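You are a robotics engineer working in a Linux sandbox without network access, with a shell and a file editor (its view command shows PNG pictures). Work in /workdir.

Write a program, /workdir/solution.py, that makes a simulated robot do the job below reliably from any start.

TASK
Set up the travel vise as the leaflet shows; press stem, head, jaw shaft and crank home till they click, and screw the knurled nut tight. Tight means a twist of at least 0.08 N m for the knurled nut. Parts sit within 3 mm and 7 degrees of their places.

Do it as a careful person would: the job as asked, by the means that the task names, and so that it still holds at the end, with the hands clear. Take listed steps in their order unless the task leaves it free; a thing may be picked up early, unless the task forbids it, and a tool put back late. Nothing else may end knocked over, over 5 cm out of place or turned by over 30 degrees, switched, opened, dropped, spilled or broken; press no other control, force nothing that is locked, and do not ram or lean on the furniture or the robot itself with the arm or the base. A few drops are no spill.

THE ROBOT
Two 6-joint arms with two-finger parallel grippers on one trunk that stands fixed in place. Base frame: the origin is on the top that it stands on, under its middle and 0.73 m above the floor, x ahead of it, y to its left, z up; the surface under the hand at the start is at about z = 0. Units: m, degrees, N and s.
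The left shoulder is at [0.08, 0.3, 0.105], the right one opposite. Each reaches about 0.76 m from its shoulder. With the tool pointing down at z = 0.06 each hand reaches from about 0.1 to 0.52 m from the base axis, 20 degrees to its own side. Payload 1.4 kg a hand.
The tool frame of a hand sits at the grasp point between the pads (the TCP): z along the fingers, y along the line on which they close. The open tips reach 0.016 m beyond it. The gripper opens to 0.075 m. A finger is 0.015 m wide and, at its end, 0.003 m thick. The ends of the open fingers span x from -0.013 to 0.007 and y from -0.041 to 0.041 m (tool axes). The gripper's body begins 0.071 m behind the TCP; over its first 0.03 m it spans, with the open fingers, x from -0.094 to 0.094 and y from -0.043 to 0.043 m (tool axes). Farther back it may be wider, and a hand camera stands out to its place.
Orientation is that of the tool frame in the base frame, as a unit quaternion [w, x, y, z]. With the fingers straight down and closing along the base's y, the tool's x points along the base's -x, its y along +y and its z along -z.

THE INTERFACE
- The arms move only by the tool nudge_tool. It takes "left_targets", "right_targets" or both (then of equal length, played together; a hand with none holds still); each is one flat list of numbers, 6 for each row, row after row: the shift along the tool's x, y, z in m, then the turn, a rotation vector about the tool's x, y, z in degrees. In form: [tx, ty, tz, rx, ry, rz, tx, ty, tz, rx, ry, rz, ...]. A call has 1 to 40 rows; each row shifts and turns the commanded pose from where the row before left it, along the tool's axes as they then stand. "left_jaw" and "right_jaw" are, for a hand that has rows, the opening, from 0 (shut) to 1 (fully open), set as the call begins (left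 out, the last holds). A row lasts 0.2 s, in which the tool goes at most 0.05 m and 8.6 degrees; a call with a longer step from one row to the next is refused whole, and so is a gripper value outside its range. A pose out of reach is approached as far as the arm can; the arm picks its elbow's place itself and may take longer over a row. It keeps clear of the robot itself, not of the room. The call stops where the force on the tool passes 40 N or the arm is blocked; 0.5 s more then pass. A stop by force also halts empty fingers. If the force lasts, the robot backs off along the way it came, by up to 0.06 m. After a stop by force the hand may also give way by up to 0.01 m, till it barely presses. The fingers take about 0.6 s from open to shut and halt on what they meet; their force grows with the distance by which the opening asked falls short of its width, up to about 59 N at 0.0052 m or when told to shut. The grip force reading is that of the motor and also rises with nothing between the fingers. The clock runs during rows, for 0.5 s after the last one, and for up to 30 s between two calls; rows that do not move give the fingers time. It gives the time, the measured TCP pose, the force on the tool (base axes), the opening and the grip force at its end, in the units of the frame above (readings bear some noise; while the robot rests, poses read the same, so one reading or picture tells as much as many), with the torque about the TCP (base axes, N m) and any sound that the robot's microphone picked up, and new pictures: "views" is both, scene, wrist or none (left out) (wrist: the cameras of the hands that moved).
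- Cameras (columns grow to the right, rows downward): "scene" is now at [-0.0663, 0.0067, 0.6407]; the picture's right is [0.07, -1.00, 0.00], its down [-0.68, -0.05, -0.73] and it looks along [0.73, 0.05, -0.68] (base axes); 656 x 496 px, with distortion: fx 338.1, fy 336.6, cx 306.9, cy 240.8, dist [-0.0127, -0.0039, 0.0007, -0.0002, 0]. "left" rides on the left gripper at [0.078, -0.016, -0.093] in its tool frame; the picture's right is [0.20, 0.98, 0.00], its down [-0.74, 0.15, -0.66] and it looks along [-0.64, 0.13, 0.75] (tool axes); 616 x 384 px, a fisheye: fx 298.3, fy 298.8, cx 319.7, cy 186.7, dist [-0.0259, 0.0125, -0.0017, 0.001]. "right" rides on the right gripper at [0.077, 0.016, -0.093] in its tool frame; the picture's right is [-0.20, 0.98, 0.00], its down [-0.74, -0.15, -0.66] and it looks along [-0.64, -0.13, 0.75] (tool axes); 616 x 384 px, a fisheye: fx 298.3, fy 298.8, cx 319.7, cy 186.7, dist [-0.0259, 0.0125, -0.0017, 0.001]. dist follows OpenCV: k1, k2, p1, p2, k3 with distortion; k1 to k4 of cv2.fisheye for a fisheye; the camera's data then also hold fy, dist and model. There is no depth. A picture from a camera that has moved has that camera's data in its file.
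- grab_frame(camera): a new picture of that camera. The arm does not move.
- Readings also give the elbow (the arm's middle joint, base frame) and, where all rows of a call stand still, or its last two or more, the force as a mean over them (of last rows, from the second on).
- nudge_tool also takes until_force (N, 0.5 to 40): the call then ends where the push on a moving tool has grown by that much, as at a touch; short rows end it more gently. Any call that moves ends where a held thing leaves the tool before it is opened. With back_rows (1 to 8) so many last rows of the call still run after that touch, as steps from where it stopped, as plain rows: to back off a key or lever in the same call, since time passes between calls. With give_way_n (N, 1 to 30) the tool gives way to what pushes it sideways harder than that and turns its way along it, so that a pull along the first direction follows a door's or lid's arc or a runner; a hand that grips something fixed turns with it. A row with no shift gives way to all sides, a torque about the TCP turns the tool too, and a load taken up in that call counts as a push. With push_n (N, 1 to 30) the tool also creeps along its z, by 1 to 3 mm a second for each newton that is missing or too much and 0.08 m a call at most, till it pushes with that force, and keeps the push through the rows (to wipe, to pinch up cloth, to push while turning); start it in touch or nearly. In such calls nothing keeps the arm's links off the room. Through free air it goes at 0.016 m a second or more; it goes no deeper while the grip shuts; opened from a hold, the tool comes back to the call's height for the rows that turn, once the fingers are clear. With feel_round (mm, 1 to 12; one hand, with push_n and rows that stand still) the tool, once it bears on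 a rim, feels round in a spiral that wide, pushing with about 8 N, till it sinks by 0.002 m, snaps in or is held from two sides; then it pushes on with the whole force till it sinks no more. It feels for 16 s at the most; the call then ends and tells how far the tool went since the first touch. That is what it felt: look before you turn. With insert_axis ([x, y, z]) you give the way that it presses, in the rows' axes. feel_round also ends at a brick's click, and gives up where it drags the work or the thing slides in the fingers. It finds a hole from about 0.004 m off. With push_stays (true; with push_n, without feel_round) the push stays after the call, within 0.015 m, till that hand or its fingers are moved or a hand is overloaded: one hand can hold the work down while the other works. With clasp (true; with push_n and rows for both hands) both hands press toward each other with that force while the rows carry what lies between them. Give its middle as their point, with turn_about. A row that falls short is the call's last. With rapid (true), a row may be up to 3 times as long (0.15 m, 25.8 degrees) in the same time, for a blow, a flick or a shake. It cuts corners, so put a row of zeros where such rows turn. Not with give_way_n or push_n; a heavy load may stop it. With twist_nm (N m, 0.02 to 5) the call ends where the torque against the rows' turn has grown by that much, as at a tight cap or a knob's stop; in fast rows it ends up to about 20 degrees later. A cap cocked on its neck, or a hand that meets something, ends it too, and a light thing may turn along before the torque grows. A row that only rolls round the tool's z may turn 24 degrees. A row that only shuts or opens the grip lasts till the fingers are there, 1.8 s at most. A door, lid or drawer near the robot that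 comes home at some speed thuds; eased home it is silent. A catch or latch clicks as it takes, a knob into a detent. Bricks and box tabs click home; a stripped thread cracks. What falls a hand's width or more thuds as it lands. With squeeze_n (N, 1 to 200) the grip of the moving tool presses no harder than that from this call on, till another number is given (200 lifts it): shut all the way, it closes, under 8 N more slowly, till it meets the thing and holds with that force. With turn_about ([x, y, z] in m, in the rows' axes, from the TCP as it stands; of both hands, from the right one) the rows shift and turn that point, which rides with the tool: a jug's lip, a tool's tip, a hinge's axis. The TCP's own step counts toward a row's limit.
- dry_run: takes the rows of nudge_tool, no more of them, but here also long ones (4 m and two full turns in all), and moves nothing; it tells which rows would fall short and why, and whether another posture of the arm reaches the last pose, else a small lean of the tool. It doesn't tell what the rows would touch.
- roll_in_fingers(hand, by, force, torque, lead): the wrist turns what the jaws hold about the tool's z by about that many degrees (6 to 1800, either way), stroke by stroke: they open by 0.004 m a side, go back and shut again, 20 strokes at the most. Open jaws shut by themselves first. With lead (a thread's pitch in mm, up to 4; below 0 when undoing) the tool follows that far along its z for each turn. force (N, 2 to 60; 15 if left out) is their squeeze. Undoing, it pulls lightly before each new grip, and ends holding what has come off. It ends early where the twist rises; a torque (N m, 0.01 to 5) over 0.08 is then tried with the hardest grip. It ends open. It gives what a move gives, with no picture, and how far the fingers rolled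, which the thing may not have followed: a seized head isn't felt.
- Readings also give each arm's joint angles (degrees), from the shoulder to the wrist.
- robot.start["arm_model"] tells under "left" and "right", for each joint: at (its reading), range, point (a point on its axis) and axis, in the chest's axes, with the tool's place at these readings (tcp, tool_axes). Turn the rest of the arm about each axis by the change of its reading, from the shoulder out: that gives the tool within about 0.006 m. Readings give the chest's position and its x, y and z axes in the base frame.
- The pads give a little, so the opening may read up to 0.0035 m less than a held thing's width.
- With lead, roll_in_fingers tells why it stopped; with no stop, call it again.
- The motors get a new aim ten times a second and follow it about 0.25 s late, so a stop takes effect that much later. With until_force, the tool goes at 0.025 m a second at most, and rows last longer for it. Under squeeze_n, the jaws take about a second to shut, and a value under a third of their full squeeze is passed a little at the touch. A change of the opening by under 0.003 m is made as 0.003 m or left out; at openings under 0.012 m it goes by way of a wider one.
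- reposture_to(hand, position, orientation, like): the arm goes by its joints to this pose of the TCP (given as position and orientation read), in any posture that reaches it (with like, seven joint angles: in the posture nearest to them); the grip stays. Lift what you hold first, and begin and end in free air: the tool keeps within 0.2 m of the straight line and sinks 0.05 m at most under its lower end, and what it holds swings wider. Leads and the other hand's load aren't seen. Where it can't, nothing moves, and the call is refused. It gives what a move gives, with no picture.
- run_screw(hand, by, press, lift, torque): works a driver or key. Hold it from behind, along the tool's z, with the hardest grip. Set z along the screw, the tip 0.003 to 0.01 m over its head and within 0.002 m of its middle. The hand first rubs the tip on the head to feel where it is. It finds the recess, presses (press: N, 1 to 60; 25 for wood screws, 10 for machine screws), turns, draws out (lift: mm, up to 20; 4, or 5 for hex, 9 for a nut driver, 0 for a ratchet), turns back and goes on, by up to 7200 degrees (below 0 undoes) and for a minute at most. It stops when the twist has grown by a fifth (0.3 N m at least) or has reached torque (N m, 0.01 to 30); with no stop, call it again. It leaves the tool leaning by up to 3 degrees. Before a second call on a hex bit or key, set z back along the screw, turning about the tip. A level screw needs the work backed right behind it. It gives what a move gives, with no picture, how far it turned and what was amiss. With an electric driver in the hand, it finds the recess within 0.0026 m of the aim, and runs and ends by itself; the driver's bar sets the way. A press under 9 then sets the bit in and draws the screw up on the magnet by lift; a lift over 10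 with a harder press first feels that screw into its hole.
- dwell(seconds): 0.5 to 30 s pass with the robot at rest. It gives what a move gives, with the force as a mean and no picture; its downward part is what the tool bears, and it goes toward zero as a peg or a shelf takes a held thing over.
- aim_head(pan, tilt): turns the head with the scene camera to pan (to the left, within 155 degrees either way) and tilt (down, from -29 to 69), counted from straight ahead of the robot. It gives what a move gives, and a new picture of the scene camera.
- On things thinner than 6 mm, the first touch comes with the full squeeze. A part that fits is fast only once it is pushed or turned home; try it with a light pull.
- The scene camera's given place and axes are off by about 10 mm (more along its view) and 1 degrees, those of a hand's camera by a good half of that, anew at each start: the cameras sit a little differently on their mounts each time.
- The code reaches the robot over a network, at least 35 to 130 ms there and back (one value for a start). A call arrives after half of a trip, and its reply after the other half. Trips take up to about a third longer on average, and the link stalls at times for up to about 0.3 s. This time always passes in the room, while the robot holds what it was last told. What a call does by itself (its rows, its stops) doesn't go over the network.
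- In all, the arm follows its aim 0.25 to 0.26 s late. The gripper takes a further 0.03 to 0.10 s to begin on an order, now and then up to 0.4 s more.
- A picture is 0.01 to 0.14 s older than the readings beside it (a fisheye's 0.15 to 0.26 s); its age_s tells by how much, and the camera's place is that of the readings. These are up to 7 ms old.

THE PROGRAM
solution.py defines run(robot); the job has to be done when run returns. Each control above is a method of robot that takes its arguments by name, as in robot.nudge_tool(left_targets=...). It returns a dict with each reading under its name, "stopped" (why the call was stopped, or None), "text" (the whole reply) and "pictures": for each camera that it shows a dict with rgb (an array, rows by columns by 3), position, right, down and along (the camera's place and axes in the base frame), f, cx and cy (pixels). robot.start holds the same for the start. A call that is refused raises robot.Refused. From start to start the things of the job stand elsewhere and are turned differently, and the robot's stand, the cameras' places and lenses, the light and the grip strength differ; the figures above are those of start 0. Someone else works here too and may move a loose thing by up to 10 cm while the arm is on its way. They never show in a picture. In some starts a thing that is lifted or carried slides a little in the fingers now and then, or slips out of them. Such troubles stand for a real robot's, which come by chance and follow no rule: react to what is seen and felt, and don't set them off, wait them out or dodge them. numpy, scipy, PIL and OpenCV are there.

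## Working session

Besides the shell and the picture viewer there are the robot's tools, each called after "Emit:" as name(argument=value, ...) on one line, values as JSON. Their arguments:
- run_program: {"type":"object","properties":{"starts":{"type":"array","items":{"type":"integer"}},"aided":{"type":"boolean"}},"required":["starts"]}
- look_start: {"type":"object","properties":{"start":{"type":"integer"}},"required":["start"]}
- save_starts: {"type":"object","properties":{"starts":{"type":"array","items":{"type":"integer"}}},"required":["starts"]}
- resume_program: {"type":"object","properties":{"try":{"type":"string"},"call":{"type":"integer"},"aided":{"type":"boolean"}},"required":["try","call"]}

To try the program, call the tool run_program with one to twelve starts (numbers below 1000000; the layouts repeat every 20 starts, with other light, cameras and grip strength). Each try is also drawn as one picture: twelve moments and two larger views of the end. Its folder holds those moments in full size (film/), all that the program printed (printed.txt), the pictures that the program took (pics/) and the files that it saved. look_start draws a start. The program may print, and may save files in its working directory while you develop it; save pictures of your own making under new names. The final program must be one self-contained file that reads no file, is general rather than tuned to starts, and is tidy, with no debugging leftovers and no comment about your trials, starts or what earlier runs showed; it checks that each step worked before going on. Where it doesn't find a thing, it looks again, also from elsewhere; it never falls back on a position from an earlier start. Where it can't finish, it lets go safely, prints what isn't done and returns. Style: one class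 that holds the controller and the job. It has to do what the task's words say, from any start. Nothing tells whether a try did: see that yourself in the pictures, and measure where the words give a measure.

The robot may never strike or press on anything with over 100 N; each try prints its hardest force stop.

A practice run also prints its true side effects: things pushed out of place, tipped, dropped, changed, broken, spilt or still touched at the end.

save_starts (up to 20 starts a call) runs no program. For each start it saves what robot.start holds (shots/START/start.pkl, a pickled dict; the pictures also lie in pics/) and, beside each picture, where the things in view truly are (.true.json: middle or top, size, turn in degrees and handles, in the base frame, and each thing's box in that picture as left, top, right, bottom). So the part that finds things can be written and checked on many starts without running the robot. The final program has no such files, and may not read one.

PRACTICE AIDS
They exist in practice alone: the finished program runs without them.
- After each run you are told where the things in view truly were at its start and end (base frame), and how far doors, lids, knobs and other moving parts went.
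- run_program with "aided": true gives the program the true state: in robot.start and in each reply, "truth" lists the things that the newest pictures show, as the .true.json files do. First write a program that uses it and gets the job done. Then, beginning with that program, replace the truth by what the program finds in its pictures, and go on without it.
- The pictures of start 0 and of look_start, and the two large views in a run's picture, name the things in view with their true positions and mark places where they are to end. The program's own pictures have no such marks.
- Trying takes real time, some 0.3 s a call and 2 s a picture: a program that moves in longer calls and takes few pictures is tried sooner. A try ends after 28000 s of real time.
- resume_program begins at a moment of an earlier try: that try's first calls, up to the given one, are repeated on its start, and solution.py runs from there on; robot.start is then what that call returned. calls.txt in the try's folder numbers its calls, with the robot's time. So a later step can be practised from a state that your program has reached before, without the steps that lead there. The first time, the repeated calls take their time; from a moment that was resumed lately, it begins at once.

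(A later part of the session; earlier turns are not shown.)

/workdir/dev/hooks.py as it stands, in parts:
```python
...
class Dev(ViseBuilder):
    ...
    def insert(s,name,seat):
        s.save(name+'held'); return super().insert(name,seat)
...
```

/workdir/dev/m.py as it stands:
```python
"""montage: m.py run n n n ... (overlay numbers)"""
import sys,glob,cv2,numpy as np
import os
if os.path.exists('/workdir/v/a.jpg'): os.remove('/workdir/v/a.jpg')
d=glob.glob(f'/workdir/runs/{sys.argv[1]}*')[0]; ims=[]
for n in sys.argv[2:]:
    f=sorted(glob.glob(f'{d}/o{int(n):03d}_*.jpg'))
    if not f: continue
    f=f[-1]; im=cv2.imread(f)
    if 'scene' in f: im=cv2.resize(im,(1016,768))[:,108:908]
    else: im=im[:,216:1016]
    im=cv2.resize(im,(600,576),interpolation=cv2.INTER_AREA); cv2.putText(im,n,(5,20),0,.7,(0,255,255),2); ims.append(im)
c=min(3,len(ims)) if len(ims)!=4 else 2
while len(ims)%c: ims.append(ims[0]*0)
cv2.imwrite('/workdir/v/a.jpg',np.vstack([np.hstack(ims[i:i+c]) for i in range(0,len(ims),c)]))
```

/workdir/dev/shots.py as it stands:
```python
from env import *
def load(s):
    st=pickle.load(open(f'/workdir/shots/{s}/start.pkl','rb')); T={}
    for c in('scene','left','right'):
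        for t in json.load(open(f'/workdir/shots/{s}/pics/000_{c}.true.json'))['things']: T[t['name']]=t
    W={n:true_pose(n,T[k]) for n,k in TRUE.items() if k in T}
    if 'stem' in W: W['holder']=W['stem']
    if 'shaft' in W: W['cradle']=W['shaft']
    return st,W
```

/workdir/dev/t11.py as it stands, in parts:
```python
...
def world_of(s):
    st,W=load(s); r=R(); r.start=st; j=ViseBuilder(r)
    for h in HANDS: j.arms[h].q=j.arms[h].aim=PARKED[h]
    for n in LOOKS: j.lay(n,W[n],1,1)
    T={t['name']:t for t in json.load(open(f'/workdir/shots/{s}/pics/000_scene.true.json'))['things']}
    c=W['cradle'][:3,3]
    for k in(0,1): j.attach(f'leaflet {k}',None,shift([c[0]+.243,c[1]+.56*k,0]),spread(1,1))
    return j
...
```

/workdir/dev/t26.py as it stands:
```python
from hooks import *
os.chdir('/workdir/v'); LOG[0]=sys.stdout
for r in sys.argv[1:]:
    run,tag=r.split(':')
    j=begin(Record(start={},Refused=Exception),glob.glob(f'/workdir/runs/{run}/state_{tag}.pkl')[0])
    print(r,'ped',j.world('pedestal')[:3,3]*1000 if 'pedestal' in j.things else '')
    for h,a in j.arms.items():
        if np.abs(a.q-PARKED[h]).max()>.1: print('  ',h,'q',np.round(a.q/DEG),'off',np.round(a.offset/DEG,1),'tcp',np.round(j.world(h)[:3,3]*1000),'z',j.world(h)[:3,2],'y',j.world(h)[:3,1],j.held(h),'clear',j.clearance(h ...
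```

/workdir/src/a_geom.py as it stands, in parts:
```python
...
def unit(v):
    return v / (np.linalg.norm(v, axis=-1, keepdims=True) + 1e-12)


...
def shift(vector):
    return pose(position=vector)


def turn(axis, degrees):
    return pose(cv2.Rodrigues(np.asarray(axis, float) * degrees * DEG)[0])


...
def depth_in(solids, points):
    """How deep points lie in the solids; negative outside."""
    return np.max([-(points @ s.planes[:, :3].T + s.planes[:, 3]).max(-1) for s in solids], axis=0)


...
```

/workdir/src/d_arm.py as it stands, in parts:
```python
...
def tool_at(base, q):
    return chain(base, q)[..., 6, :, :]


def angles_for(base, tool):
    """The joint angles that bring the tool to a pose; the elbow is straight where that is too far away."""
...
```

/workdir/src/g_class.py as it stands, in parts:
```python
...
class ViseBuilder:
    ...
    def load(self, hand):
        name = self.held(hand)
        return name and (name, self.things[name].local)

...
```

```bash
cd /workdir/dev; cat > t30.py <<'F'
from t11 import *
j=world_of(0); b=j.arms['left'].base
for p,yaw,lean,lead,bl in(((.2,-.05),-68,150,[.7,8.2,6.8,15.1,-.7,.4],0),((.2,-.05),-68,143,[.4,8.4,7.5,20.8,-.7,.4],0),((.2,-.05),-68,136,[.2,6.1,5.6,17.3,-1.4,.5],1),((.2,-.05),-68,130,[.8,5.4,4.3,15.3,-.6,1],1),((.2,.05),-10,130,[.5,5.6,6.2,12.4,15.3,.7],0),((.2,.05),-30,128,[.4,6.3,8.1,24.6,8.8,.3],0),((.2,.05),-110,128,[2.8,10.9,7.9,17.4,-20.2,2.6],0),((.2,0),-65,130,[.6,8.5,7,22.2,.6,.7],1)):
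    T=shift([*p,.012])@turn(Z,yaw)@turn(Y,lean); q=angles_for(b,T); A=tool_at(b,q+np.radians(lead))
    print(bl,np.round(q/DEG),np.round(q/DEG+lead),np.round((A-T)[:3,3]*1000),np.round(gap(T,A),3),np.round(A[:3,3]*1000))
F
python t30.py; grep -h "stop" ../runs/050_start0/log.txt | cut -c1-250 | head
```

```text
0 [-68.  12. 121.  17.  90.  -0.] [-68.  20. 128.  33.  89.   0.] [-43. 122. -73.] [ 0.15 30.12] [157.  72. -61.]
0 [-68.   8. 129.   7.  90.  -0.] [-68.  16. 136.  27.  89.   0.] [-56. 150. -83.] [ 0.18 36.71] [144. 100. -71.]
1 [-68.   5. 136.  -5.  90.  -0.] [-68.  11. 142.  12.  88.   0.] [-41. 116. -81.] [ 0.15 29.05] [159.  66. -69.]
1 [-68.   3. 143. -16.  90.  -0.] [-67.   8. 147.  -0.  89.   1.] [-31.  96. -80.] [ 0.13 25.03] [169.  46. -68.]
0 [-80.  -4. 143.  18.  44. -60.] [-79.   2. 149.  30.  59. -59.] [-57.  93. -65.] [ 0.13 28.89] [143. 143. -53.]
0 [-76. -14. 156.  -4.  56. -32.] [-75.  -7. 164.  21.  64. -32.] [-63. 154. -82.] [ 0.19 40.06] [137. 204. -70.]
0 [-41.  -4. 145.  15. 137.  58.] [-38.   7. 153.  32. 117.  61.] [-69. 141. -84.] [ 0.18 40.07] [131. 191. -72.]
1 [-65.  -7. 153. -15.  90.   0.] [-64.   1. 160.   7.  91.   1.] [-67. 145. -98.] [ 0.19 37.7 ] [133. 145. -86.]
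(0.2, -0.05) -68 136 3  23:22N [ 0.3  5.5  5.3 15.5 -1.   0.5]  24:21N [ 0.2  5.9  5.3 16.5 -1.3  0.4]  STOP 25 [ 0.2  6.1  5.6 17.3 -1.4  0.5] stopped in row 3 (left hand): the arm was blocked (hand on something o
(0.2, -0.05) -68 130 1  19:20N [ 0.7  4.9  3.9 13.6 -0.7  1. ]  20:20N [ 0.8  5.2  4.  14.4 -0.6  1. ]  STOP 21 [ 0.8  5.4  4.3 15.3 -0.6  1. ] stopped in row 1 (left hand): the arm was blocked (hand on something o
(0.2, -0.05) -68 130 8  19:20N [ 0.7  4.9  3.9 13.6 -0.7  1. ]  20:20N [ 0.8  5.2  4.  14.4 -0.6  1. ]  STOP 21 [ 0.8  5.4  4.3 15.3 -0.6  1. ] stopped in row 1 (left hand): the force on the tool passed its limit a
(0.2, 0.0) -65 130 3  19:17N [ 0.6  8.2  6.7 20.6  0.8  0.7]  20:20N [ 0.6  8.3  6.8 21.4  0.6  0.6]  STOP 21 [ 0.6  8.5  7.  22.2  0.6  0.7] stopped in row 3 (left hand): the arm was blocked (hand on something o
```

```bash
cd /workdir/dev; python t26.py 047_start3:t167 047_start3:t197 047_start2:t191 047_start2:t218 047_start6:t165 047_start6:t196; grep -n "PLAN stem" ../runs/047_start{2,3,6,32,4,5}/log.txt | cut -c1-200; python - <<'E'
import pickle,sys
sys.path.insert(0,'/workdir/dev')
from hooks import *
for r,t in(('047_start3','t167'),('047_start2','t191'),('047_start2','t218')):
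    print(pickle.load(open(f'/workdir/runs/{r}/state_{t}.pkl','rb'))[1]['now']['text'][:900]); print()
E
```

```text
047_start3:t167 ped [181.49 -59.68   0.08]
   left q [-72.  -8. 128.  14.  89.  -4.] off [-0.2  0.4 -0.6 -0.6  0.2  4.7] tcp [176. -52.  98.] z [ 0.24 -0.68 -0.69] y [0.95 0.31 0.02] stem clear [30.]
047_start3:t197 ped [180.73 -59.26   0.14]
   left q [-70. -11. 139.  -1.  94.  -2.] off [-0.2  0.4 -0.6 -0.5  0.2  4.9] tcp [178. -52.  86.] z [ 0.21 -0.78 -0.59] y [0.97 0.26 0.  ] stem clear [30.]
047_start2:t191 ped [183.32 -62.52   0.29]
   left q [-70. -16. 158. -42.  93.  -2.] off [ 0.4  0.5 -0.1 -1.1 -0.3  1.6] tcp [181. -54. 114.] z [ 0.3  -0.94 -0.18] y [ 0.95  0.3  -0.01] stem clear [24.83]
047_start2:t218 ped [183.44 -62.97   0.3 ]
   left q [-70.  -9. 137.  -1.  94.   1.] off [ 0.4  0.5 -0.  -1.  -0.3  1.6] tcp [183. -57.  85.] z [ 0.22 -0.78 -0.59] y [ 0.96  0.27 -0.  ] stem clear [30.]
047_start6:t165 ped [182.57 -57.67   0.11]
   left q [-70. -12. 133.  10.  93.  -0.] off [-1.   0.2 -0.  -0.8 -1.9  2. ] tcp [177. -44.  99.] z [ 0.24 -0.73 -0.65] y [0.96 0.29 0.02] stem clear [30.]
047_start6:t196 ped [182.13 -57.28   0.17]
   left q [-69. -11. 138.   0.  97.   1.] off [-1.   0.4 -0.2 -0.7 -1.7  2.4] tcp [179. -51.  87.] z [ 0.2  -0.78 -0.6 ] y [0.97 0.25 0.  ] stem clear [30.]
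../runs/047_start2/log.txt:34:PLAN stem left grip 50 seat 1 cost 0.0 open 34 q [-15.0, 1.0, 121.0, 19.0, 81.0, -11.0] -> [-70.0, -2.0, 122.0, 20.0, 94.0, 4.0] [184.0, -60.0, 10.0] 0.0s
../runs/047_start2/log.txt:48:PLAN stem left grip 457 seat None cost 6.5 open 34 q [-81.0, -2.0, 131.0, 33.0, 82.0, -23.0] -> [-43.0, 27.0, 94.0, 53.0, 71.0, -72.0] [418.0, 78.0, 5.0] 0.3s
../runs/047_start2/log.txt:58:PLAN stem left grip 550 seat 2 cost 2.5 open 26 q [-56.0, 26.0, 99.0, 54.0, 80.0, 94.0] -> [-69.0, -16.0, 160.0, -44.0, 95.0, 1.0] [184.0, -63.0, 10.0] 0.0s
../runs/047_start2/log.txt:80:PLAN stem left grip 85 seat 0 cost 0.0 open 34 q [-70.0, -6.0, 130.0, 8.0, 93.0, 0.0] -> [-70.0, -7.0, 133.0, 4.0, 93.0, 3.0] [183.0, -63.0, 10.0] 0.0s
../runs/047_start2/log.txt:93:PLAN stem left grip 87 seat 0 cost 0.0 open 34 q [-70.0, 9.0, 105.0, 38.0, 93.0, 3.0] -> [-70.0, 7.0, 109.0, 35.0, 92.0, 3.0] [184.0, -63.0, 10.0] 0.0s
../runs/047_start3/log.txt:34:PLAN stem left grip 50 seat 1 cost 0.0 open 34 q [-20.0, 14.0, 105.0, 22.0, 78.0, -15.0] -> [-70.0, -1.0, 122.0, 20.0, 94.0, 4.0] [183.0, -61.0, 10.0] 0.0s
../runs/047_start3/log.txt:55:PLAN stem left grip 85 seat 0 cost 0.0 open 34 q [-70.0, -8.0, 133.0, 5.0, 95.0, 3.0] -> [-70.0, -8.0, 134.0, 4.0, 94.0, 4.0] [181.0, -60.0, 10.0] 0.0s
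../runs/047_start3/log.txt:69:PLAN stem left grip 87 seat 0 cost 0.0 open 34 q [-70.0, 6.0, 109.0, 36.0, 93.0, 4.0] -> [-71.0, 6.0, 110.0, 34.0, 92.0, 4.0] [181.0, -59.0, 10.0] 0.0s
../runs/047_start6/log.txt:34:PLAN stem left grip 50 seat 1 cost 0.0 open 34 q [-21.0, 14.0, 105.0, 22.0, 77.0, -16.0] -> [-70.0, -1.0, 122.0, 20.0, 94.0, 4.0] [183.0, -60.0, 10.0] 0.0s
../runs/047_start6/log.txt:57:PLAN stem left grip 85 seat 0 cost 0.0 open 34 q [-69.0, -8.0, 133.0, 6.0, 95.0, 5.0] -> [-69.0, -8.0, 134.0, 4.0, 95.0, 4.0] [183.0, -58.0, 10.0] 0.0s
../runs/047_start6/log.txt:71:PLAN stem left grip 87 seat 0 cost 0.0 open 34 q [-70.0, 5.0, 109.0, 35.0, 93.0, 4.0] -> [-70.0, 5.0, 111.0, 34.0, 93.0, 4.0] [182.0, -57.0, 10.0] 0.0s
../runs/047_start32/log.txt:43:PLAN stem left grip 50 seat 1 cost 0.0 open 34 q [-43.0, 40.0, 66.0, 43.0, 64.0, -36.0] -> [-70.0, -2.0, 122.0, 20.0, 94.0, 5.0] [183.0, -58.0, 10.0] 0.0s
../runs/047_start4/log.txt:39:PLAN stem left grip 14 seat 3 cost 0.0 open 34 q [-13.0, 12.0, 108.0, 21.0, 82.0, -10.0] -> [-70.0, -2.0, 122.0, 20.0, 94.0, 4.0] [185.0, -59.0, 10.0] 0.0s
../runs/047_start5/log.txt:72:PLAN stem left grip 50 seat 1 cost 0.0 open 34 q [-28.0, 18.0, 99.0, 25.0, 73.0, -22.0] -> [-69.0, -1.0, 121.0, 20.0, 95.0, 6.0] [187.0, -62.0, 10.0] 0.0s
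t: 215.4
left_position: [0.1732, -0.048, 0.095]
left_orientation: [0.312, 0.512, 0.766, -0.231]
left_force: [-0.4, 3.0, 3.7]
left_ft_torque: [0.07, 0.13, -0.08]
left_gripper_width: 0.0091
left_grasp_force: 49.6
left_joint angles: [72.0, -8.0, 0.0, 128.3, 14.0, 91.2, 4.0]
left_elbow: [0.0549, 0.316, 0.3662]
right_position: [0.2524, -0.3927, 0.2558]
right_orientation: [0.281, 0.198, 0.936, -0.078]
right_force: [0.7, 0.5, 0.3]
right_ft_torque: [-0.04, 0.03, 0.02]
right_gripper_width: 0.0749
right_grasp_force: 0.0
right_joint angles: [-24.1, -25.9, 0.0, 96.7, 75.3, 91.9, -0.8]
right_elbow: [-0.0269, -0.2611, 0.3431]
left joints allow a turn about the tool's z of: [120.0, -120.0]
chest position: [-0.0, 0.0001, 0.1051]
chest axes: [[1.0, 0.0, 0.0], [0.0, 1.0, 0.0], [0.0, 0.0, 1.0]]
head pan, tilt: [0.1, 52.0]
stops so far: 1
stopped in row 3 (left hand): the arm was blocked; the commanded pose

t: 263.4
left_position: [0.176, -0.0542, 0.1123]
left_orientation: [0.505, 0.448, 0.627, -0.39]
left_force: [-0.2, 3.3, 2.7]
left_ft_torque: [0.2, 0.13, -0.02]
left_gripper_width: 0.009
left_grasp_force: 55.8
left_joint angles: [70.4, -15.6, 0.0, 158.3, -41.9, 87.1, 1.5]
left_elbow: [0.043, 0.3479, 0.3589]
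right_position: [0.2567, -0.3886, 0.2605]
right_orientation: [0.288, 0.209, 0.932, -0.062]
right_force: [0.5, -0.4, 0.5]
right_ft_torque: [0.03, -0.03, -0.02]
right_gripper_width: 0.0745
right_grasp_force: 0.1
right_joint angles: [-24.1, -25.3, 0.0, 95.4, 75.7, 90.4, 1.0]
right_elbow: [-0.0249, -0.2619, 0.344]
left joints allow a turn about the tool's z of: [120.0, -110.0]
chest position: [-0.0001, -0.0001, 0.1049]
chest axes: [[1.0, 0.0, 0.0], [0.0, 1.0, 0.0], [0.0, 0.0, 1.0]]
head pan, tilt: [-0.1, 52.0]
stops so far: 1
stopped in row 3 (left hand): the arm was blocked; the commanded

t: 291.7
left_position: [0.1771, -0.056, 0.0848]
left_orientation: [0.351, 0.533, 0.718, -0.278]
left_force: [-0.4, -0.5, 1.9]
left_ft_torque: [0.42, 0.14, 0.07]
left_gripper_width: 0.009
left_grasp_force: 55.9
left_joint angles: [70.3, -9.1, 0.0, 136.7, -0.8, 86.4, -1.0]
left_elbow: [0.0529, 0.3199, 0.3661]
right_position: [0.2566, -0.3886, 0.2606]
right_orientation: [0.288, 0.209, 0.932, -0.063]
right_force: [0.1, -0.6, 0.2]
right_ft_torque: [0.05, -0.04, 0.03]
right_gripper_width: 0.0745
right_grasp_force: 0.1
right_joint angles: [-24.1, -25.3, 0.0, 95.4, 75.7, 90.5, 1.0]
right_elbow: [-0.0249, -0.2619, 0.344]
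left joints allow a turn about the tool's z of: [120.0, -120.0]
chest position: [-0.0001, -0.0001, 0.1049]
chest axes: [[1.0, 0.0, 0.0], [0.0, 1.0, 0.0], [0.0, 0.0, 1.0]]
head pan, tilt: [-0.1, 52.0]
stops so far: 2
stopped in row 3 (left hand): the arm was blocked; the commande
```

```bash
cd /workdir; sed -n '/forced drop screen/,+32p' runs/047_start5/log.txt | cut -c1-200; sed -n '/PLAN shaft/,+28p' runs/047_start4/log.txt | head -40 | cut -c1-200
```

```text
TROUBLE forced drop screen [ 334. -174.  148.]
   # 376 nudge_tool None heard: thud
 jaw 377 right 0 -> 0.0 44.1
TROUBLE 377 dropped follow < travel < insert < insert < mount
== checkpoint t377 call 377 t 563.3 offs [[-1.2, -0.1, 0.3, -1.6, -1.1, 2.2], [-1.8, 0.2, 0.1, 1.1, -0.7, 1.2]]
 look 380 r rest 91 d1.3,0.5  
 spot 382 scene screen True scre 61 at [274.3, -203.4, 34.0] yaw 142.4 err [-10.7, 0.6, 11.0] tyaw 136.0 tilt 90 0.7s
 look 384 r rest 69 d1.6,0.7  
 spot 384 right screen True scre 63 d10.6,9.6 at [270.9, -210.3, 28.1] yaw 133.2 err [-14.1, -6.3, 5.1] tyaw 136.0 tilt 90 1.6s
PLAN screen right grip 69 seat None cost 9.7 open 38 q [-11.0, -13.0, 142.0, 26.0, 46.0, -38.0] -> [63.0, 42.0, 83.0, 57.0, 130.0, -86.0] [377.0, 10.0, 17.0] 2.6s
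 look 387 r pede 75 d1.1,0.2; rest 74 d0.8,0.7; slee 85 MISS ['screen']
 look 389 r   
 spot 389 right screen True scre 60 d3.5,0.7 at [269.7, -211.4, 29.0] yaw 133.3 err [-15.3, -7.4, 6.0] tyaw 136.0 tilt 90 0.7s
PLAN screen right grip 69 seat None cost 9.6 open 38 q [-11.0, -12.0, 142.0, 28.0, 46.0, -38.0] -> [63.0, 42.0, 83.0, 57.0, 130.0, -86.0] [377.0, 10.0, 17.0] 2.3s
 look 392 r rest 75; slee 84 MISS ['screen']
 look 394 r rest 70 d1.0,0.3  
 spot 394 right screen True scre 60 d1.4,0.9 at [269.6, -211.6, 28.4] yaw 132.6 err [-15.4, -7.6, 5.4] tyaw 136.0 tilt 90 0.9s
PLAN screen right grip 69 seat None cost 9.6 open 38 q [-11.0, -13.0, 142.0, 27.0, 46.0, -38.0] -> [63.0, 42.0, 83.0, 57.0, 130.0, -86.0] [377.0, 10.0, 17.0] 2.3s
 look 398 r pede 76 d1.1,0.2; rest 72; slee 83 MISS ['screen']
 look 400 r rest 71 d0.7,0.3  
 spot 400 right screen True scre 62 d0.6,0.6 at [269.4, -211.6, 28.2] yaw 132.1 err [-15.6, -7.6, 5.2] tyaw 136.0 tilt 90 0.6s
PLAN screen right grip 69 seat None cost 9.6 open 38 q [-11.0, -13.0, 143.0, 27.0, 47.0, -37.0] -> [63.0, 42.0, 83.0, 57.0, 130.0, -86.0] [377.0, 10.0, 17.0] 2.1s
 look 403 r pede 73 d1.2,0.2; rest 72; slee 87 MISS ['screen']
 look 405 r rest 71 d1.0,0.3  
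 spot 405 right screen True scre 62 at [269.1, -211.6, 28.1] yaw 131.9 err [-15.9, -7.6, 5.1] tyaw 136.0 tilt 90 0.6s
PLAN screen right grip 69 seat None cost 9.6 open 38 q [-11.0, -13.0, 143.0, 26.0, 47.0, -37.0] -> [63.0, 42.0, 83.0, 57.0, 130.0, -86.0] [377.0, 10.0, 17.0] 2.0s
 look 408 r pede 75 d0.9,0.2; rest 71; slee 86 MISS ['screen']
 look 410 r   
 spot 410 right screen True scre 58 d2.7,0.5 at [269.2, -212.2, 28.8] yaw 132.2 err [-15.8, -8.2, 5.8] tyaw 136.0 tilt 90 0.6s
PLAN screen right grip 69 seat None cost 9.6 open 38 q [-11.0, -12.0, 142.0, 28.0, 47.0, -38.0] -> [63.0, 42.0, 83.0, 57.0, 130.0, -86.0] [377.0, 10.0, 17.0] 2.1s
 look 413 r rest 73; slee 87 MISS ['screen']
 look 415 r rest 70 d1.2,0.1  
 spot 415 right screen True scre 61 at [269.0, -212.1, 28.7] yaw 132.0 err [-16.0, -8.1, 5.7] tyaw 136.0 tilt 90 0.5s
PLAN shaft right grip 29 seat 0 cost 0.3 open 38 q [46.0, 18.0, 106.0, 33.0, 70.0, -40.0] -> [45.0, -17.0, 115.0, 66.0, 63.0, -57.0] [192.0, -83.0, 134.0] 0.0s
 look 521 r  MISS ['shaft']
 look 524 l   
 spot 524 left shaft True shaf 72 d0.6,0.4 at [315.1, 21.0, 23.5] yaw -90.4 err [10.1, 1.0, -0.5] tyaw 74.0 tilt 90 0.4s
PLAN shaft right grip 29 seat 0 cost 0.3 open 38 q [46.0, 18.0, 106.0, 33.0, 71.0, -39.0] -> [45.0, -17.0, 115.0, 66.0, 63.0, -57.0] [192.0, -83.0, 134.0] 0.0s
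 look 528 r shaf 57 d0.5,0.5  
 look 530 r  MISS ['shaft']
 look 533 l   
 spot 533 left shaft True shaf 69 d0.8,0.1 at [315.2, 21.0, 23.2] yaw -89.9 err [10.2, 1.0, -0.8] tyaw 74.0 tilt 90 0.5s
PLAN shaft right grip 29 seat 0 cost 0.3 open 38 q [46.0, 18.0, 106.0, 33.0, 70.0, -40.0] -> [45.0, -17.0, 115.0, 66.0, 63.0, -57.0] [192.0, -83.0, 134.0] 0.0s
 look 537 r  MISS ['shaft']
 look 540 l   
 spot 540 left shaft True shaf 72 at [315.2, 20.8, 23.1] yaw -90.0 err [10.2, 0.8, -0.9] tyaw 74.0 tilt 90 0.5s
PLAN shaft right grip 29 seat 0 cost 0.3 open 38 q [46.0, 18.0, 106.0, 34.0, 70.0, -40.0] -> [45.0, -17.0, 115.0, 66.0, 63.0, -57.0] [192.0, -83.0, 134.0] 0.0s
 look 544 r  MISS ['shaft']
 look 547 l   
 spot 547 left shaft True shaf 71 at [315.3, 20.8, 23.0] yaw -90.1 err [10.3, 0.8, -1.0] tyaw 74.0 tilt 90 0.5s
PLAN shaft right grip 29 seat 0 cost 0.3 open 38 q [46.0, 18.0, 106.0, 34.0, 70.0, -40.0] -> [45.0, -17.0, 115.0, 66.0, 63.0, -57.0] [192.0, -83.0, 134.0] 0.0s
 look 551 r shaf 57 d0.5,0.2  
 look 553 r shaf 56 d0.5,0.2  
 jaw 556 right 0 -> 12.6 53.7
 look 558 r shaf 72 d0.3,1.3  
== checkpoint shaftheld call 558 t 849.7 offs [[-0.4, 0.8, -1.0, -1.6, -1.5, 1.5], [-0.5, 0.8, -0.6, -1.9, -1.5, -4.8]]
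 look 563 r shaf 66; pede 82 d0.9,0.1; scre 64; rest 59; head 75  
 look 564 l scre 86 d1.0,0.3; rest 84 d1.1,0.2; shaf 64 d0.6,0.2; head 77; slee 79  
 look 568 r shaf 65; pede 83; scre 68; rest 65; head 72  
 look 569 l scre 87; rest 83; shaf 64; head 76; slee 79  
 look 577 r shaf 66; pede 85; scre 66; rest 66; head 70  
 look 578 l scre 80 d1.1,0.1; rest 82; shaf 63 d0.5,0.4; head 67  
```

```bash
cd /workdir/dev; python m.py 047_start5 384 387 389; cp ../v/a.jpg ../v/b.jpg; python m.py 047_start4 521 528 530
```

```text
(no output)
```

View /workdir/v/b.jpg

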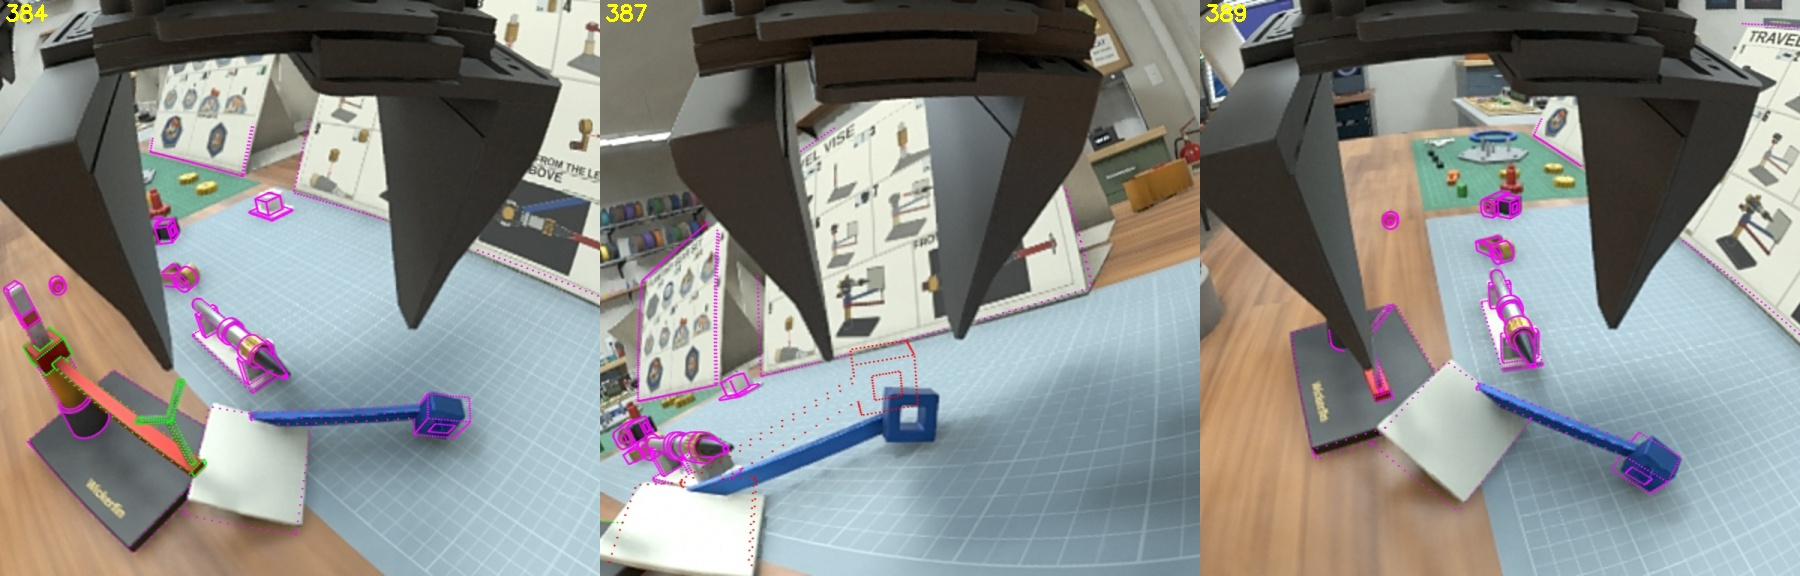

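View /workdir/v/a.jpg

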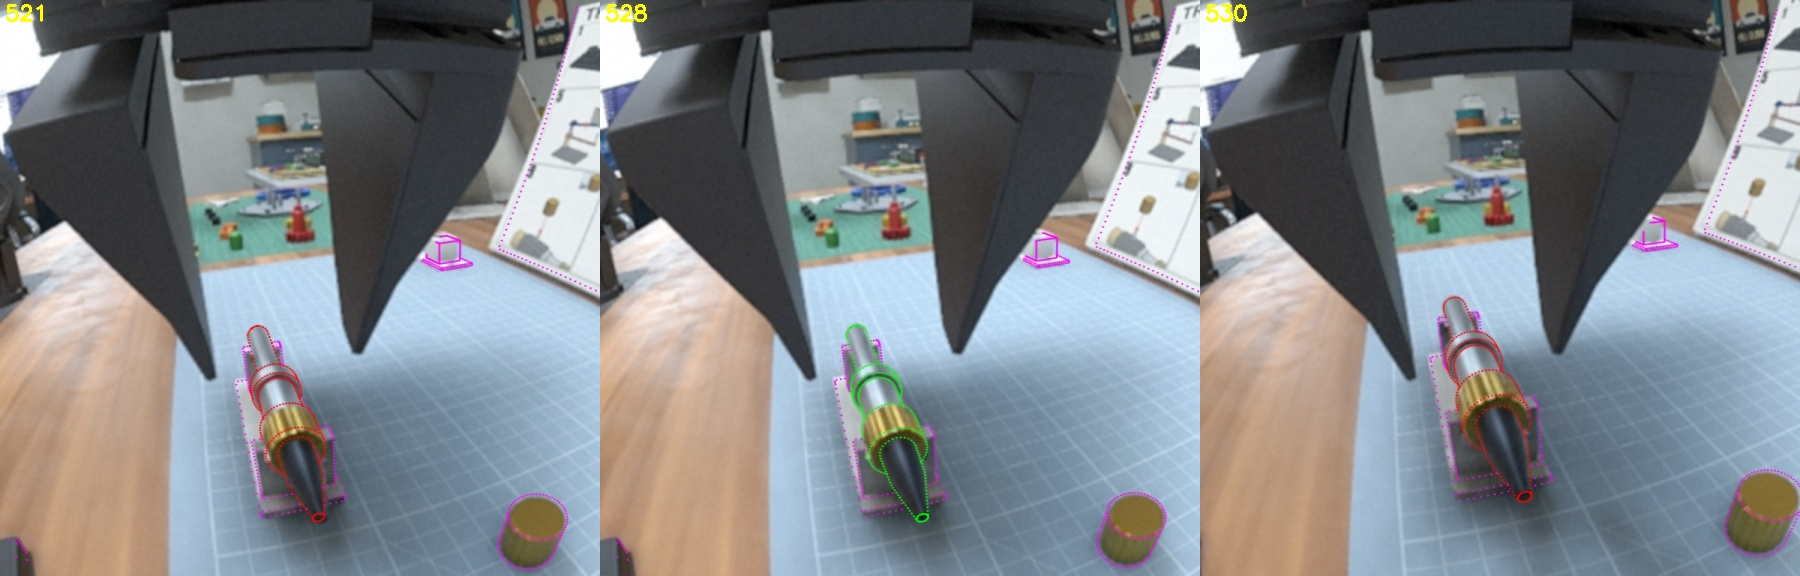

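```bash
cd /workdir/dev; cat ../src/c_vision.py; cat > t31.py <<'F'
from hooks import *
rng=np.random.default_rng(0)
for n in FITS:
    m=MODELS[n]; lo,hi=m.corners.min(0),m.corners.max(0); P=rng.uniform(lo,hi,(400000,3)); com=P[depth_in(m.solids,P)>0].mean(0)
    h=ConvexHull(m.corners); eq=h.equations
    # drop simulation: roll to the local minimum of the height of the centre
    ups=unit(rng.normal(size=(3000,3))); ends=[]
    H=lambda u:((com-m.corners)@u.T).max(0)
    for step in np.r_[np.full(150,.03),np.full(60,.008),np.full(40,.002)]:
        t=unit(ups[:,None]+step*rng.normal(size=(len(ups),8,3))); hh=H(t.reshape(-1,3)).reshape(len(ups),8); b=hh.argmin(1); better=hh.min(1)<H(ups); ups[better]=t[np.arange(len(ups)),b][better]
    out=[]
    while len(ups):
        near=ups@ups[0]>.985; out.append((near.sum()/30,np.round(unit(ups[near].mean(0)),2).tolist())); ups=ups[~near]
    print(n,np.round(com*1000),[(round(a),u) for a,u in sorted(out,reverse=True)[:8] if a>1.5])
F
python t31.py
```

```text
# ---------------------------------------------------------------- pictures

ORIENTATIONS = 8
BLURS = (1.0, 2.2, 4.5, 9.0)


def view_of(picture):
    """A picture with its lens, the camera's pose as it is read, and its edges."""
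    rgb = picture['rgb'].astype(np.float32)
    axes = Rotation.from_matrix(np.array([picture['right'], picture['down'], picture['along']]).T).as_matrix()
    plain = cv2.morphologyEx(cv2.GaussianBlur(rgb, (0, 0), 0.7), cv2.MORPH_OPEN, np.ones((3, 3), np.uint8))
    return Record(rgb=rgb, read=pose(axes, picture['position']), focal=np.array([picture['f'], picture['fy']]),
                  centre=np.array([picture['cx'], picture['cy']]), dist=np.array(picture['dist']),
                  fisheye=picture['model'] == 'fisheye', size=np.array(rgb.shape[1::-1]), maps={},
                  slopes=[cv2.Sobel(plain, -1, dx, 1 - dx, scale=0.125) for dx in (1, 0)],
                  light=cv2.GaussianBlur(plain.mean(2), (0, 0), 2) + 40)


def project(view, points):
    """The pixels of points in the camera's frame."""
    k = view.dist
    radial = np.hypot(points[..., 0], points[..., 1]) + 1e-12
    if view.fisheye:
        angle = np.arctan2(radial, points[..., 2])
        flat = points[..., :2] * (angle * np.polyval([k[3], k[2], k[1], k[0], 1], angle ** 2) / radial)[..., None]
    else:
        flat = points[..., :2] / np.maximum(points[..., 2:], radial[..., None] / 2)
        square = (flat ** 2).sum(-1, keepdims=True)
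        lean = k[3:1:-1]
        flat = flat * (np.polyval([k[4], k[1], k[0], 1], square) + 2 * (flat @ lean)[..., None]) + square * lean
    return flat * view.focal + view.centre


def rays_of(view, pixels):
    """The directions, in the camera's frame, in which pixels look."""
    def direction(flat):
        radial = np.linalg.norm(flat, axis=-1, keepdims=True) + 1e-9
        angle = radial if view.fisheye else np.arctan(radial)
        return np.concatenate([flat / radial * np.sin(angle), np.cos(angle)], axis=-1)
    flat = (pixels - view.centre) / view.focal
    for _ in range(4):
        flat = flat + (pixels - project(view, direction(flat))) / view.focal
    return direction(flat)


def in_picture(view, points):
    pixels = project(view, points)
    return ((pixels > 4) & (pixels < view.size - 5)).all(-1) & (unit(points)[..., 2] > 0.55)


def sample(image, pixels):
    grid = pixels.astype(np.float32).reshape(len(pixels), -1, 2)
    values = cv2.remap(image, grid, None, cv2.INTER_LINEAR, borderMode=cv2.BORDER_REPLICATE)
    return values.reshape(pixels.shape[:-1] + image.shape[2:])


def ramp(values, zero, one):
    return np.clip((values - zero) / (one - zero), 0, 1)


def colour_maps(view):
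    """For each colour of the models, how well each pixel fits it."""
    smooth = np.log(cv2.GaussianBlur(view.rgb, (0, 0), 0.8) + 6)
    red, blue = smooth[..., 0] - smooth[..., 1], smooth[..., 2] - smooth[..., 1]
    level = smooth.mean(2)
    level = level - np.percentile(level[::4, ::4], 70)
    grey = ramp(np.hypot(red, blue), 0.38, 0.22)
    return np.array([grey * ramp(level, -0.2, -0.45),
                     ramp(-blue - red, 0.12, 0.28) * ramp(red, -0.15, -0.05) * ramp(red + 0.4 * blue, 0.35, 0.2),
                     ramp(red + 0.7 * blue, 0.25, 0.45),
                     ramp(blue - red, 0.45, 0.7) * ramp(blue, 0.15, 0.3),
                     grey * ramp(level, -0.9, -0.4),
                     grey * ramp(level, -0.4, -0.1),
                     ramp(red, 0.15, 0.25) * ramp(red, 0.8, 0.6)])


def edge_evidence(across, along, light):
    """How much the slopes across and along a line speak for an edge there, from 0 to 1."""
    strength = np.maximum(across - along, 0) / light ** 2
    return strength / (strength + 0.04 ** 2)


def maps_of(view, level):
    """Edge evidence by orientation, and the colour maps, both widened for a search at this level."""
    if level not in view.maps:
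        if level == 0:
            gx, gy = view.slopes
            xx, xy, yy = ((a * b).sum(2) for a, b in ((gx, gx), (gx, gy), (gy, gy)))
            edges = []
            for angle in np.arange(ORIENTATIONS) * np.pi / ORIENTATIONS:
                c, s = np.float32(np.cos(angle)), np.float32(np.sin(angle))
                across = c * c * xx + 2 * c * s * xy + s * s * yy
                edges.append(edge_evidence(across, 2 * (xx + yy - across), view.light))
            view.maps[0] = np.concatenate([edges, colour_maps(view)]).astype(np.float32)
        else:
            size = 2 * int(BLURS[level] * 0.5) + 1
            view.maps[level] = np.array([
                cv2.GaussianBlur(cv2.dilate(m, np.ones((size, size), np.uint8)) if i < ORIENTATIONS else m,
                                 (0, 0), BLURS[level] * 0.5) for i, m in enumerate(maps_of(view, 0))])
    return view.maps[level]


def pixel_motion(view, place, points):
    """The pixels of a thing's points, and how they move with a twist of the thing."""
    seen = carry(place, points)
    pixels = project(view, seen)
    by_shift = np.stack([(project(view, seen + 1e-5 * place[:3, i]) - pixels) / 1e-5 for i in range(3)], -1)
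    return pixels, np.concatenate([np.cross(points[:, None], by_shift), by_shift], -1)


def screen_of(solids, place, margin):
    """Solids at a place in the camera's frame, as something that hides what lies behind it."""
    middles = carry(place, np.array([s.middle for s in solids]))
    sines = (np.array([s.radius for s in solids]) + margin) / np.linalg.norm(middles, axis=1)
    return Record(solids=solids, back=inverse(place), margin=margin, toward=unit(middles),
                  cosines=np.where(sines < 1, np.sqrt(np.abs(1 - sines ** 2)), -1))


def hidden(points, others):
    """Which points in the camera's frame lie behind one of the screens."""
    hit, rays = np.zeros(len(points), bool), unit(points)
    for other in others:
        ahead = (rays @ other.toward.T > other.cosines).any(0)
        if ahead.any():
            hit |= blocked(itertools.compress(other.solids, ahead), other.back[:3, 3], carry(other.back, points),
                           other.margin)
    return hit


def outline(view, shape, place, others=()):
    """The edges and face spots of a thing that the camera sees, and their share of all that face it."""
    eye = inverse(place)[:3, 3]

    toward = unit(eye - shape.points)
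    left, right = (toward * shape.left).sum(1), (toward * shape.right).sum(1)
    rim = left * right <= 0
    index = np.nonzero(rim | ((shape.kinds > 0) & (np.minimum(left, right) > 0.15)))[0]
    facing = (unit(eye - shape.spots) * shape.spot_normals).sum(1)
    spots = np.nonzero(facing > 0.2)[0]
    both = np.vstack([shape.points[index], shape.spots[spots]])
    bare = ~blocked(shape.solids, eye, both)
    visible = bare & in_picture(view, carry(place, both)) & ~hidden(carry(place, both), others)
    index, spots = index[visible[:len(index)]], spots[visible[len(index):]]
    points = shape.points[index]
    pixels, motion = pixel_motion(view, place, points)
    tangents = np.einsum('nij,nj->ni', motion[:, :, 3:], shape.tangents[index])
    lengths = np.linalg.norm(tangents, axis=1) * shape.lengths[index]
    normals = unit(tangents[:, ::-1] * [1, -1])
    outward = unit(np.cross(toward[index], shape.tangents[index]))
    outward *= np.sign((outward * (shape.left + shape.right)[index]).sum(1, keepdims=True) + 1e-9)
    normals *= np.sign(np.einsum('ni,nij,nj->n', normals, motion[:, :, 3:], outward))[:, None]
    beside = points + outward * np.linalg.norm(eye - points, axis=1, keepdims=True) * 2 / view.focal[0]
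    outer = rim[index] & ~blocked(shape.solids, eye, eye + 3 * (beside - eye), 0)
    return Record(points=points, pixels=pixels, motion=motion, normals=normals, lengths=lengths, outer=outer,
                  weights=lengths * np.where(outer | (shape.kinds[index] == 2), 1, 0.35), index=index,
                  colours=shape.colours[index], spots=shape.spots[spots], spot_colours=shape.spot_colours[spots],
                  spot_weights=facing[spots], share=visible.sum() / max(bare.sum(), 1))


def probes(view, seen, place, count):
    """Where to read the maps to score a fit: pixels, their motion, the maps' numbers and weights."""
    def spaced(weights, number):
        return np.searchsorted(np.cumsum(weights), (np.arange(number) + 0.5) / number * weights.sum())
    e = spaced(seen.weights, count)
    angle = np.arctan2(seen.normals[e, 1], seen.normals[e, 0])
    groups = [(seen.pixels[e], seen.motion[e], np.rint(angle / np.pi * ORIENTATIONS).astype(int) % ORIENTATIONS, 0.6)]
    if len(seen.spots):
        shares = np.bincount(seen.spot_colours, seen.spot_weights)[seen.spot_colours]
        s = spaced(seen.spot_weights / np.sqrt(shares), count // 2)
        groups.append((*pixel_motion(view, place, seen.spots[s]), ORIENTATIONS + seen.spot_colours[s], 0.4))
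    distinct = seen.lengths * (seen.outer & (seen.colours < STEEL))
    if distinct.any():
        o = spaced(distinct, count // 2)
        groups.append((seen.pixels[o] + 3.5 * seen.normals[o], seen.motion[o], ORIENTATIONS + seen.colours[o], -0.2))
    pixels, motion, layers = (np.concatenate([g[i] for g in groups]) for i in range(3))
    return pixels, motion, layers, np.concatenate([np.full(len(g[0]), g[3] / len(g[0])) for g in groups])


def scores(view, level, probe, twists):
    pixels, motion, layers, weights = probe
    moved = (twists @ motion.reshape(-1, 6).T).astype(np.float32) + (pixels.ravel() + 0.5).astype(np.float32)
    u, v = (np.clip(moved[:, i::2].astype(np.int32), 0, view.size[i] - 1) for i in range(2))
    return maps_of(view, level).ravel()[(layers * view.size[1] + v) * view.size[0] + u] @ weights


def search(view, shape, place, covariance, others=(), particles=1200):
    """The best scoring twist within the covariance, by a swarm that narrows from coarse to fine."""
    seen = outline(view, shape, place, others)
    if seen.lengths.sum() < 15:
        return np.zeros(6), -1.0
    probe = probes(view, seen, place, 100)
    random = np.random.default_rng(0)
    root = np.linalg.cholesky(covariance)
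    effect = probe[1].reshape(-1, 6) @ root
    gains, axes = np.linalg.eigh(effect.T @ effect / len(effect))
    first = min(np.searchsorted(BLURS, np.sqrt(gains[-1]) / 3), len(BLURS) - 1)
    swarm = random.normal(size=(2 * particles, 6)) * 1.2
    swarm[0] = 0
    for level in [first] + [k for k in range(first, -1, -1) for _ in range(2)]:
        value = scores(view, level, probe, swarm @ root.T) - 0.004 * (swarm ** 2).sum(1)
        best = swarm[np.argsort(-value)[:particles // 20]]
        steps = random.normal(size=(particles, 6)) / np.sqrt(3 + np.abs(gains) / (0.6 * BLURS[level]) ** 2) @ axes.T
        swarm = np.vstack([best, best[random.integers(len(best), size=particles)] + steps])
    return root @ best[0], value.max()


def refine(view, shape, prior, covariance, twist, others=()):
    """Fits the edges to a fraction of a pixel. Gives the pose, its information matrix and its score."""
    stiffness = np.zeros((7, 7))
    stiffness[:6, :6], stiffness[6, 6] = np.linalg.inv(covariance), 1 / 0.3 ** 2
    place, swell = prior @ from_twist(twist), 0.0
    for reach in (3.5, 2.5, 2.0, 1.5):
        seen = outline(view, shape, place, others)
        if seen.lengths.sum() < 15:
            return None
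        offsets = np.arange(-reach - 0.5, reach + 0.6, 0.5)
        line = seen.pixels[:, None] + offsets[:, None] * seen.normals[:, None]
        gx, gy = (sample(g, line) for g in view.slopes)
        across = ((gx * seen.normals[:, :1, None] + gy * seen.normals[:, 1:, None]) ** 2).sum(2)
        along = (gx ** 2 + gy ** 2).sum(2) - across
        slope = np.sqrt(across)
        peaks = (slope[:, 1:-1] >= slope[:, :-2]) & (slope[:, 1:-1] > slope[:, 2:])
        peak = 1 + np.argmax(peaks * slope[:, 1:-1] * np.exp(-(offsets[1:-1] / reach) ** 2), axis=1)
        n = np.arange(len(peak))
        before, top, after = (slope[n, peak + i] for i in (-1, 0, 1))
        found = offsets[peak] + np.clip(0.25 * (after - before) / np.maximum(2 * top - before - after, 1e-6), -0.5, 0.5)
        trust = peaks.any(1) * edge_evidence(across[n, peak], 2 * along[n, peak], sample(view.light, seen.pixels))
        rows = np.c_[np.einsum('ni,nij->nj', seen.normals, seen.motion), seen.outer]
        weights = trust * seen.weights / max(6, seen.weights.sum() / 50) / 0.35 ** 2
        state = np.r_[to_twist(inverse(prior) @ place), 0]
        step = np.r_[np.zeros(6), swell]
        for _ in range(4):
            robust = weights / (1 + ((found - rows @ step) / (0.35 * reach)) ** 2) ** 2
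            information = rows.T @ (rows * robust[:, None])
            step = np.linalg.solve(information + stiffness, rows.T @ (robust * found) - stiffness @ state)
        pull = rows.T @ (robust * (found - rows @ step))
        place, swell = place @ from_twist(step[:6]), step[6]
    share = information[:6, 6] / (information[6, 6] + stiffness[6, 6])
    misses = found - rows @ step
    matched = trust * np.exp(-(misses / 1.2) ** 2)
    colour = scores(view, 0, probes(view, seen, place, 160), step[None, :6])[0]
    return Record(place=place, information=information[:6, :6] - np.outer(share, information[6, :6]), pull=pull[:6],
                  edges=matched @ seen.weights / seen.weights.sum(), score=colour, length=seen.weights.sum(),
                  holes=matched @ (seen.weights * (shape.kinds[seen.index] == 2)) / seen.weights.sum(), seen=seen)


def match(view, shape, prior, covariance, others=(), particles=600):
    """Searches and refines; a weak fit that lies far from the prior is searched once more from there."""
    fit = refine(view, shape, prior, covariance, search(view, shape, prior, covariance, others, particles)[0], others)
    if 0.4 < quality(fit) < 0.78 and np.greater(gap(prior, fit.place), (2 * MM, 2)).any():
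        twist = search(view, shape, fit.place, covariance / 3, others, particles)[0]
        twist = to_twist(inverse(prior) @ fit.place @ from_twist(twist))
        fit = max(fit, refine(view, shape, prior, covariance, twist, others), key=quality)
    return fit


def quality(fit):
    return -1.0 if fit is None else (fit.edges + fit.score) / 2


stem [ 0. -0. 56.] [(25, [-1.0, -0.0, -0.0]), (24, [1.0, 0.0, -0.0]), (23, [-0.0, -1.0, -0.0]), (22, [0.0, 1.0, 0.0])]
sleeve [ 0. -0. 18.] [(6, [-0.0, -0.0, 1.0]), (6, [-0.0, 0.0, -1.0]), (4, [0.78, -0.62, 0.0]), (4, [-0.78, -0.62, -0.0]), (4, [0.62, 0.78, 0.0]), (3, [0.97, 0.22, 0.0]), (3, [0.22, 0.97, 0.0]), (3, [0.97, -0.22, -0.0])]
rest [32.  0.  5.] [(33, [0.0, 0.0, 1.0]), (24, [-0.05, -0.98, 0.19]), (23, [-0.05, 0.98, 0.19]), (19, [0.21, 0.0, -0.98])]
screen [62. 31. 22.] [(40, [0.45, -0.89, 0.0]), (31, [-0.45, 0.89, -0.0]), (16, [0.0, -0.0, 1.0]), (11, [-0.0, 0.69, -0.73]), (2, [0.58, 0.0, -0.81])]
head [ 1. -0. -6.] [(35, [-0.0, -1.0, 0.0]), (33, [-0.0, 1.0, 0.0]), (7, [-0.85, 0.0, 0.52]), (7, [0.91, -0.0, 0.42]), (6, [1.0, 0.0, 0.0]), (6, [-0.0, -0.0, 1.0]), (4, [-1.0, 0.0, 0.0]), (2, [0.43, 0.0, -0.9])]
shaft [13. -0. -0.] [(4, [0.0, -0.97, 0.22]), (4, [0.0, -0.9, -0.43]), (4, [0.0, -0.78, -0.62]), (4, [0.0, 0.9, 0.43]), (4, [0.0, -0.0, 1.0]), (4, [0.0, 0.43, 0.9]), (4, [0.0, 0.62, 0.78]), (4, [0.0, -0.78, 0.62])]
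crank [ -8.   0. -13.] [(29, [-0.0, -0.99, 0.13]), (29, [-0.0, 0.99, 0.13]), (22, [-1.0, -0.0, 0.0]), (17, [0.96, 0.0, -0.27]), (2, [-0.0, -0.0, 1.0])]
nut [0. 0. 7.] [(20, [-0.0, -0.0, -1.0]), (20, [0.0, -0.0, 1.0]), (3, [0.78, 0.62, 0.0]), (3, [0.62, -0.78, -0.0]), (3, [-0.43, -0.9, -0.0]), (2, [0.62, 0.78, 0.0]), (2, [-0.62, 0.78, 0.0]), (2, [0.43, -0.9, -0.0])]
```

```bash
cd /workdir; sed -n '/forced drop nut/,+22p' runs/047_start5/log.txt | cut -c1-200; cd dev; python m.py 047_start5 62 64 66 67 68 69 70
```

```text
TROUBLE forced drop nut [222. 198. 104.]
   # 59 nudge_tool None heard: thud
 jaw 60 left 0 -> 0.0 38.4
TROUBLE 60 dropped follow < travel < put < fetch < set_pedestal
== checkpoint t60 call 60 t 105.9 offs [[-0.2, 0.0, 0.1, -1.5, -1.0, 2.5], [-0.3, -0.2, -0.1, -0.0, 1.5, 0.3]]
 spot 63 scene nut True nut 78 d0.9,0.0 at [484.1, 352.0, 9.0] yaw 50.0 err [269.1, 166.0, -0.0] tyaw -3.0 tilt 90 0.8s
 look 65 l   
 spot 65 left nut False None at [484.1, 352.0, 9.0] yaw 50.0 err [269.1, 166.0, -0.0] tyaw -3.0 tilt 90 0.4s
 spot 65 left nut False None at [484.1, 352.0, 9.0] yaw 50.0 err [269.1, 166.0, -0.0] tyaw -3.0 tilt 90 0.4s
 spot 66 scene nut True nut 73 d0.4,1.0 at [404.5, 337.9, 9.0] yaw 69.5 err [189.5, 151.9, -0.0] tyaw -3.0 tilt 90 0.9s
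 look 68 l   
 spot 68 left nut False None at [404.5, 337.9, 9.0] yaw 69.5 err [189.5, 151.9, -0.0] tyaw -3.0 tilt 90 0.3s
 spot 68 left nut False None at [404.5, 337.9, 9.0] yaw 69.5 err [189.5, 151.9, -0.0] tyaw -3.0 tilt 90 0.4s
 look 70 l rest 74 d2.6,0.4  
 spot 70 left nut True nut 71 at [220.7, 187.7, 8.7] yaw 40.5 err [5.7, 1.7, -0.3] tyaw -3.0 tilt 90 0.6s
 look 72 l rest 78 d2.1,0.3; nut 65 d1.1,0.7  
 spot 72 left nut True nut 67 at [221.2, 188.4, 8.8] yaw -100.0 err [6.2, 2.4, -0.2] tyaw -3.0 tilt 90 0.2s
 look 74 r   
 spot 74 right pedestal True pede 88 d4.5,1.1 at [437.4, -69.7, 16.0] yaw 78.1 err [4.4, -1.7, -0.0] tyaw 78.0 tilt 0 0.4s
PLAN pedestal left grip 71 seat 0 cost 1.3 open 42 q [-51.0, 55.0, 48.0, 57.0, 68.0, -45.0] -> [-63.0, 27.0, 93.0, 61.0, 120.0, 93.0] [185.0, -60.0, 0.0] 0.1s
 look 79 l pede 78 d2.6,0.5  
 look 82 l pede 74 d1.8,0.2  
 settle 83 89 [0.3, -0.5, -0.2, -2.5, -1.4, -1.4]
```

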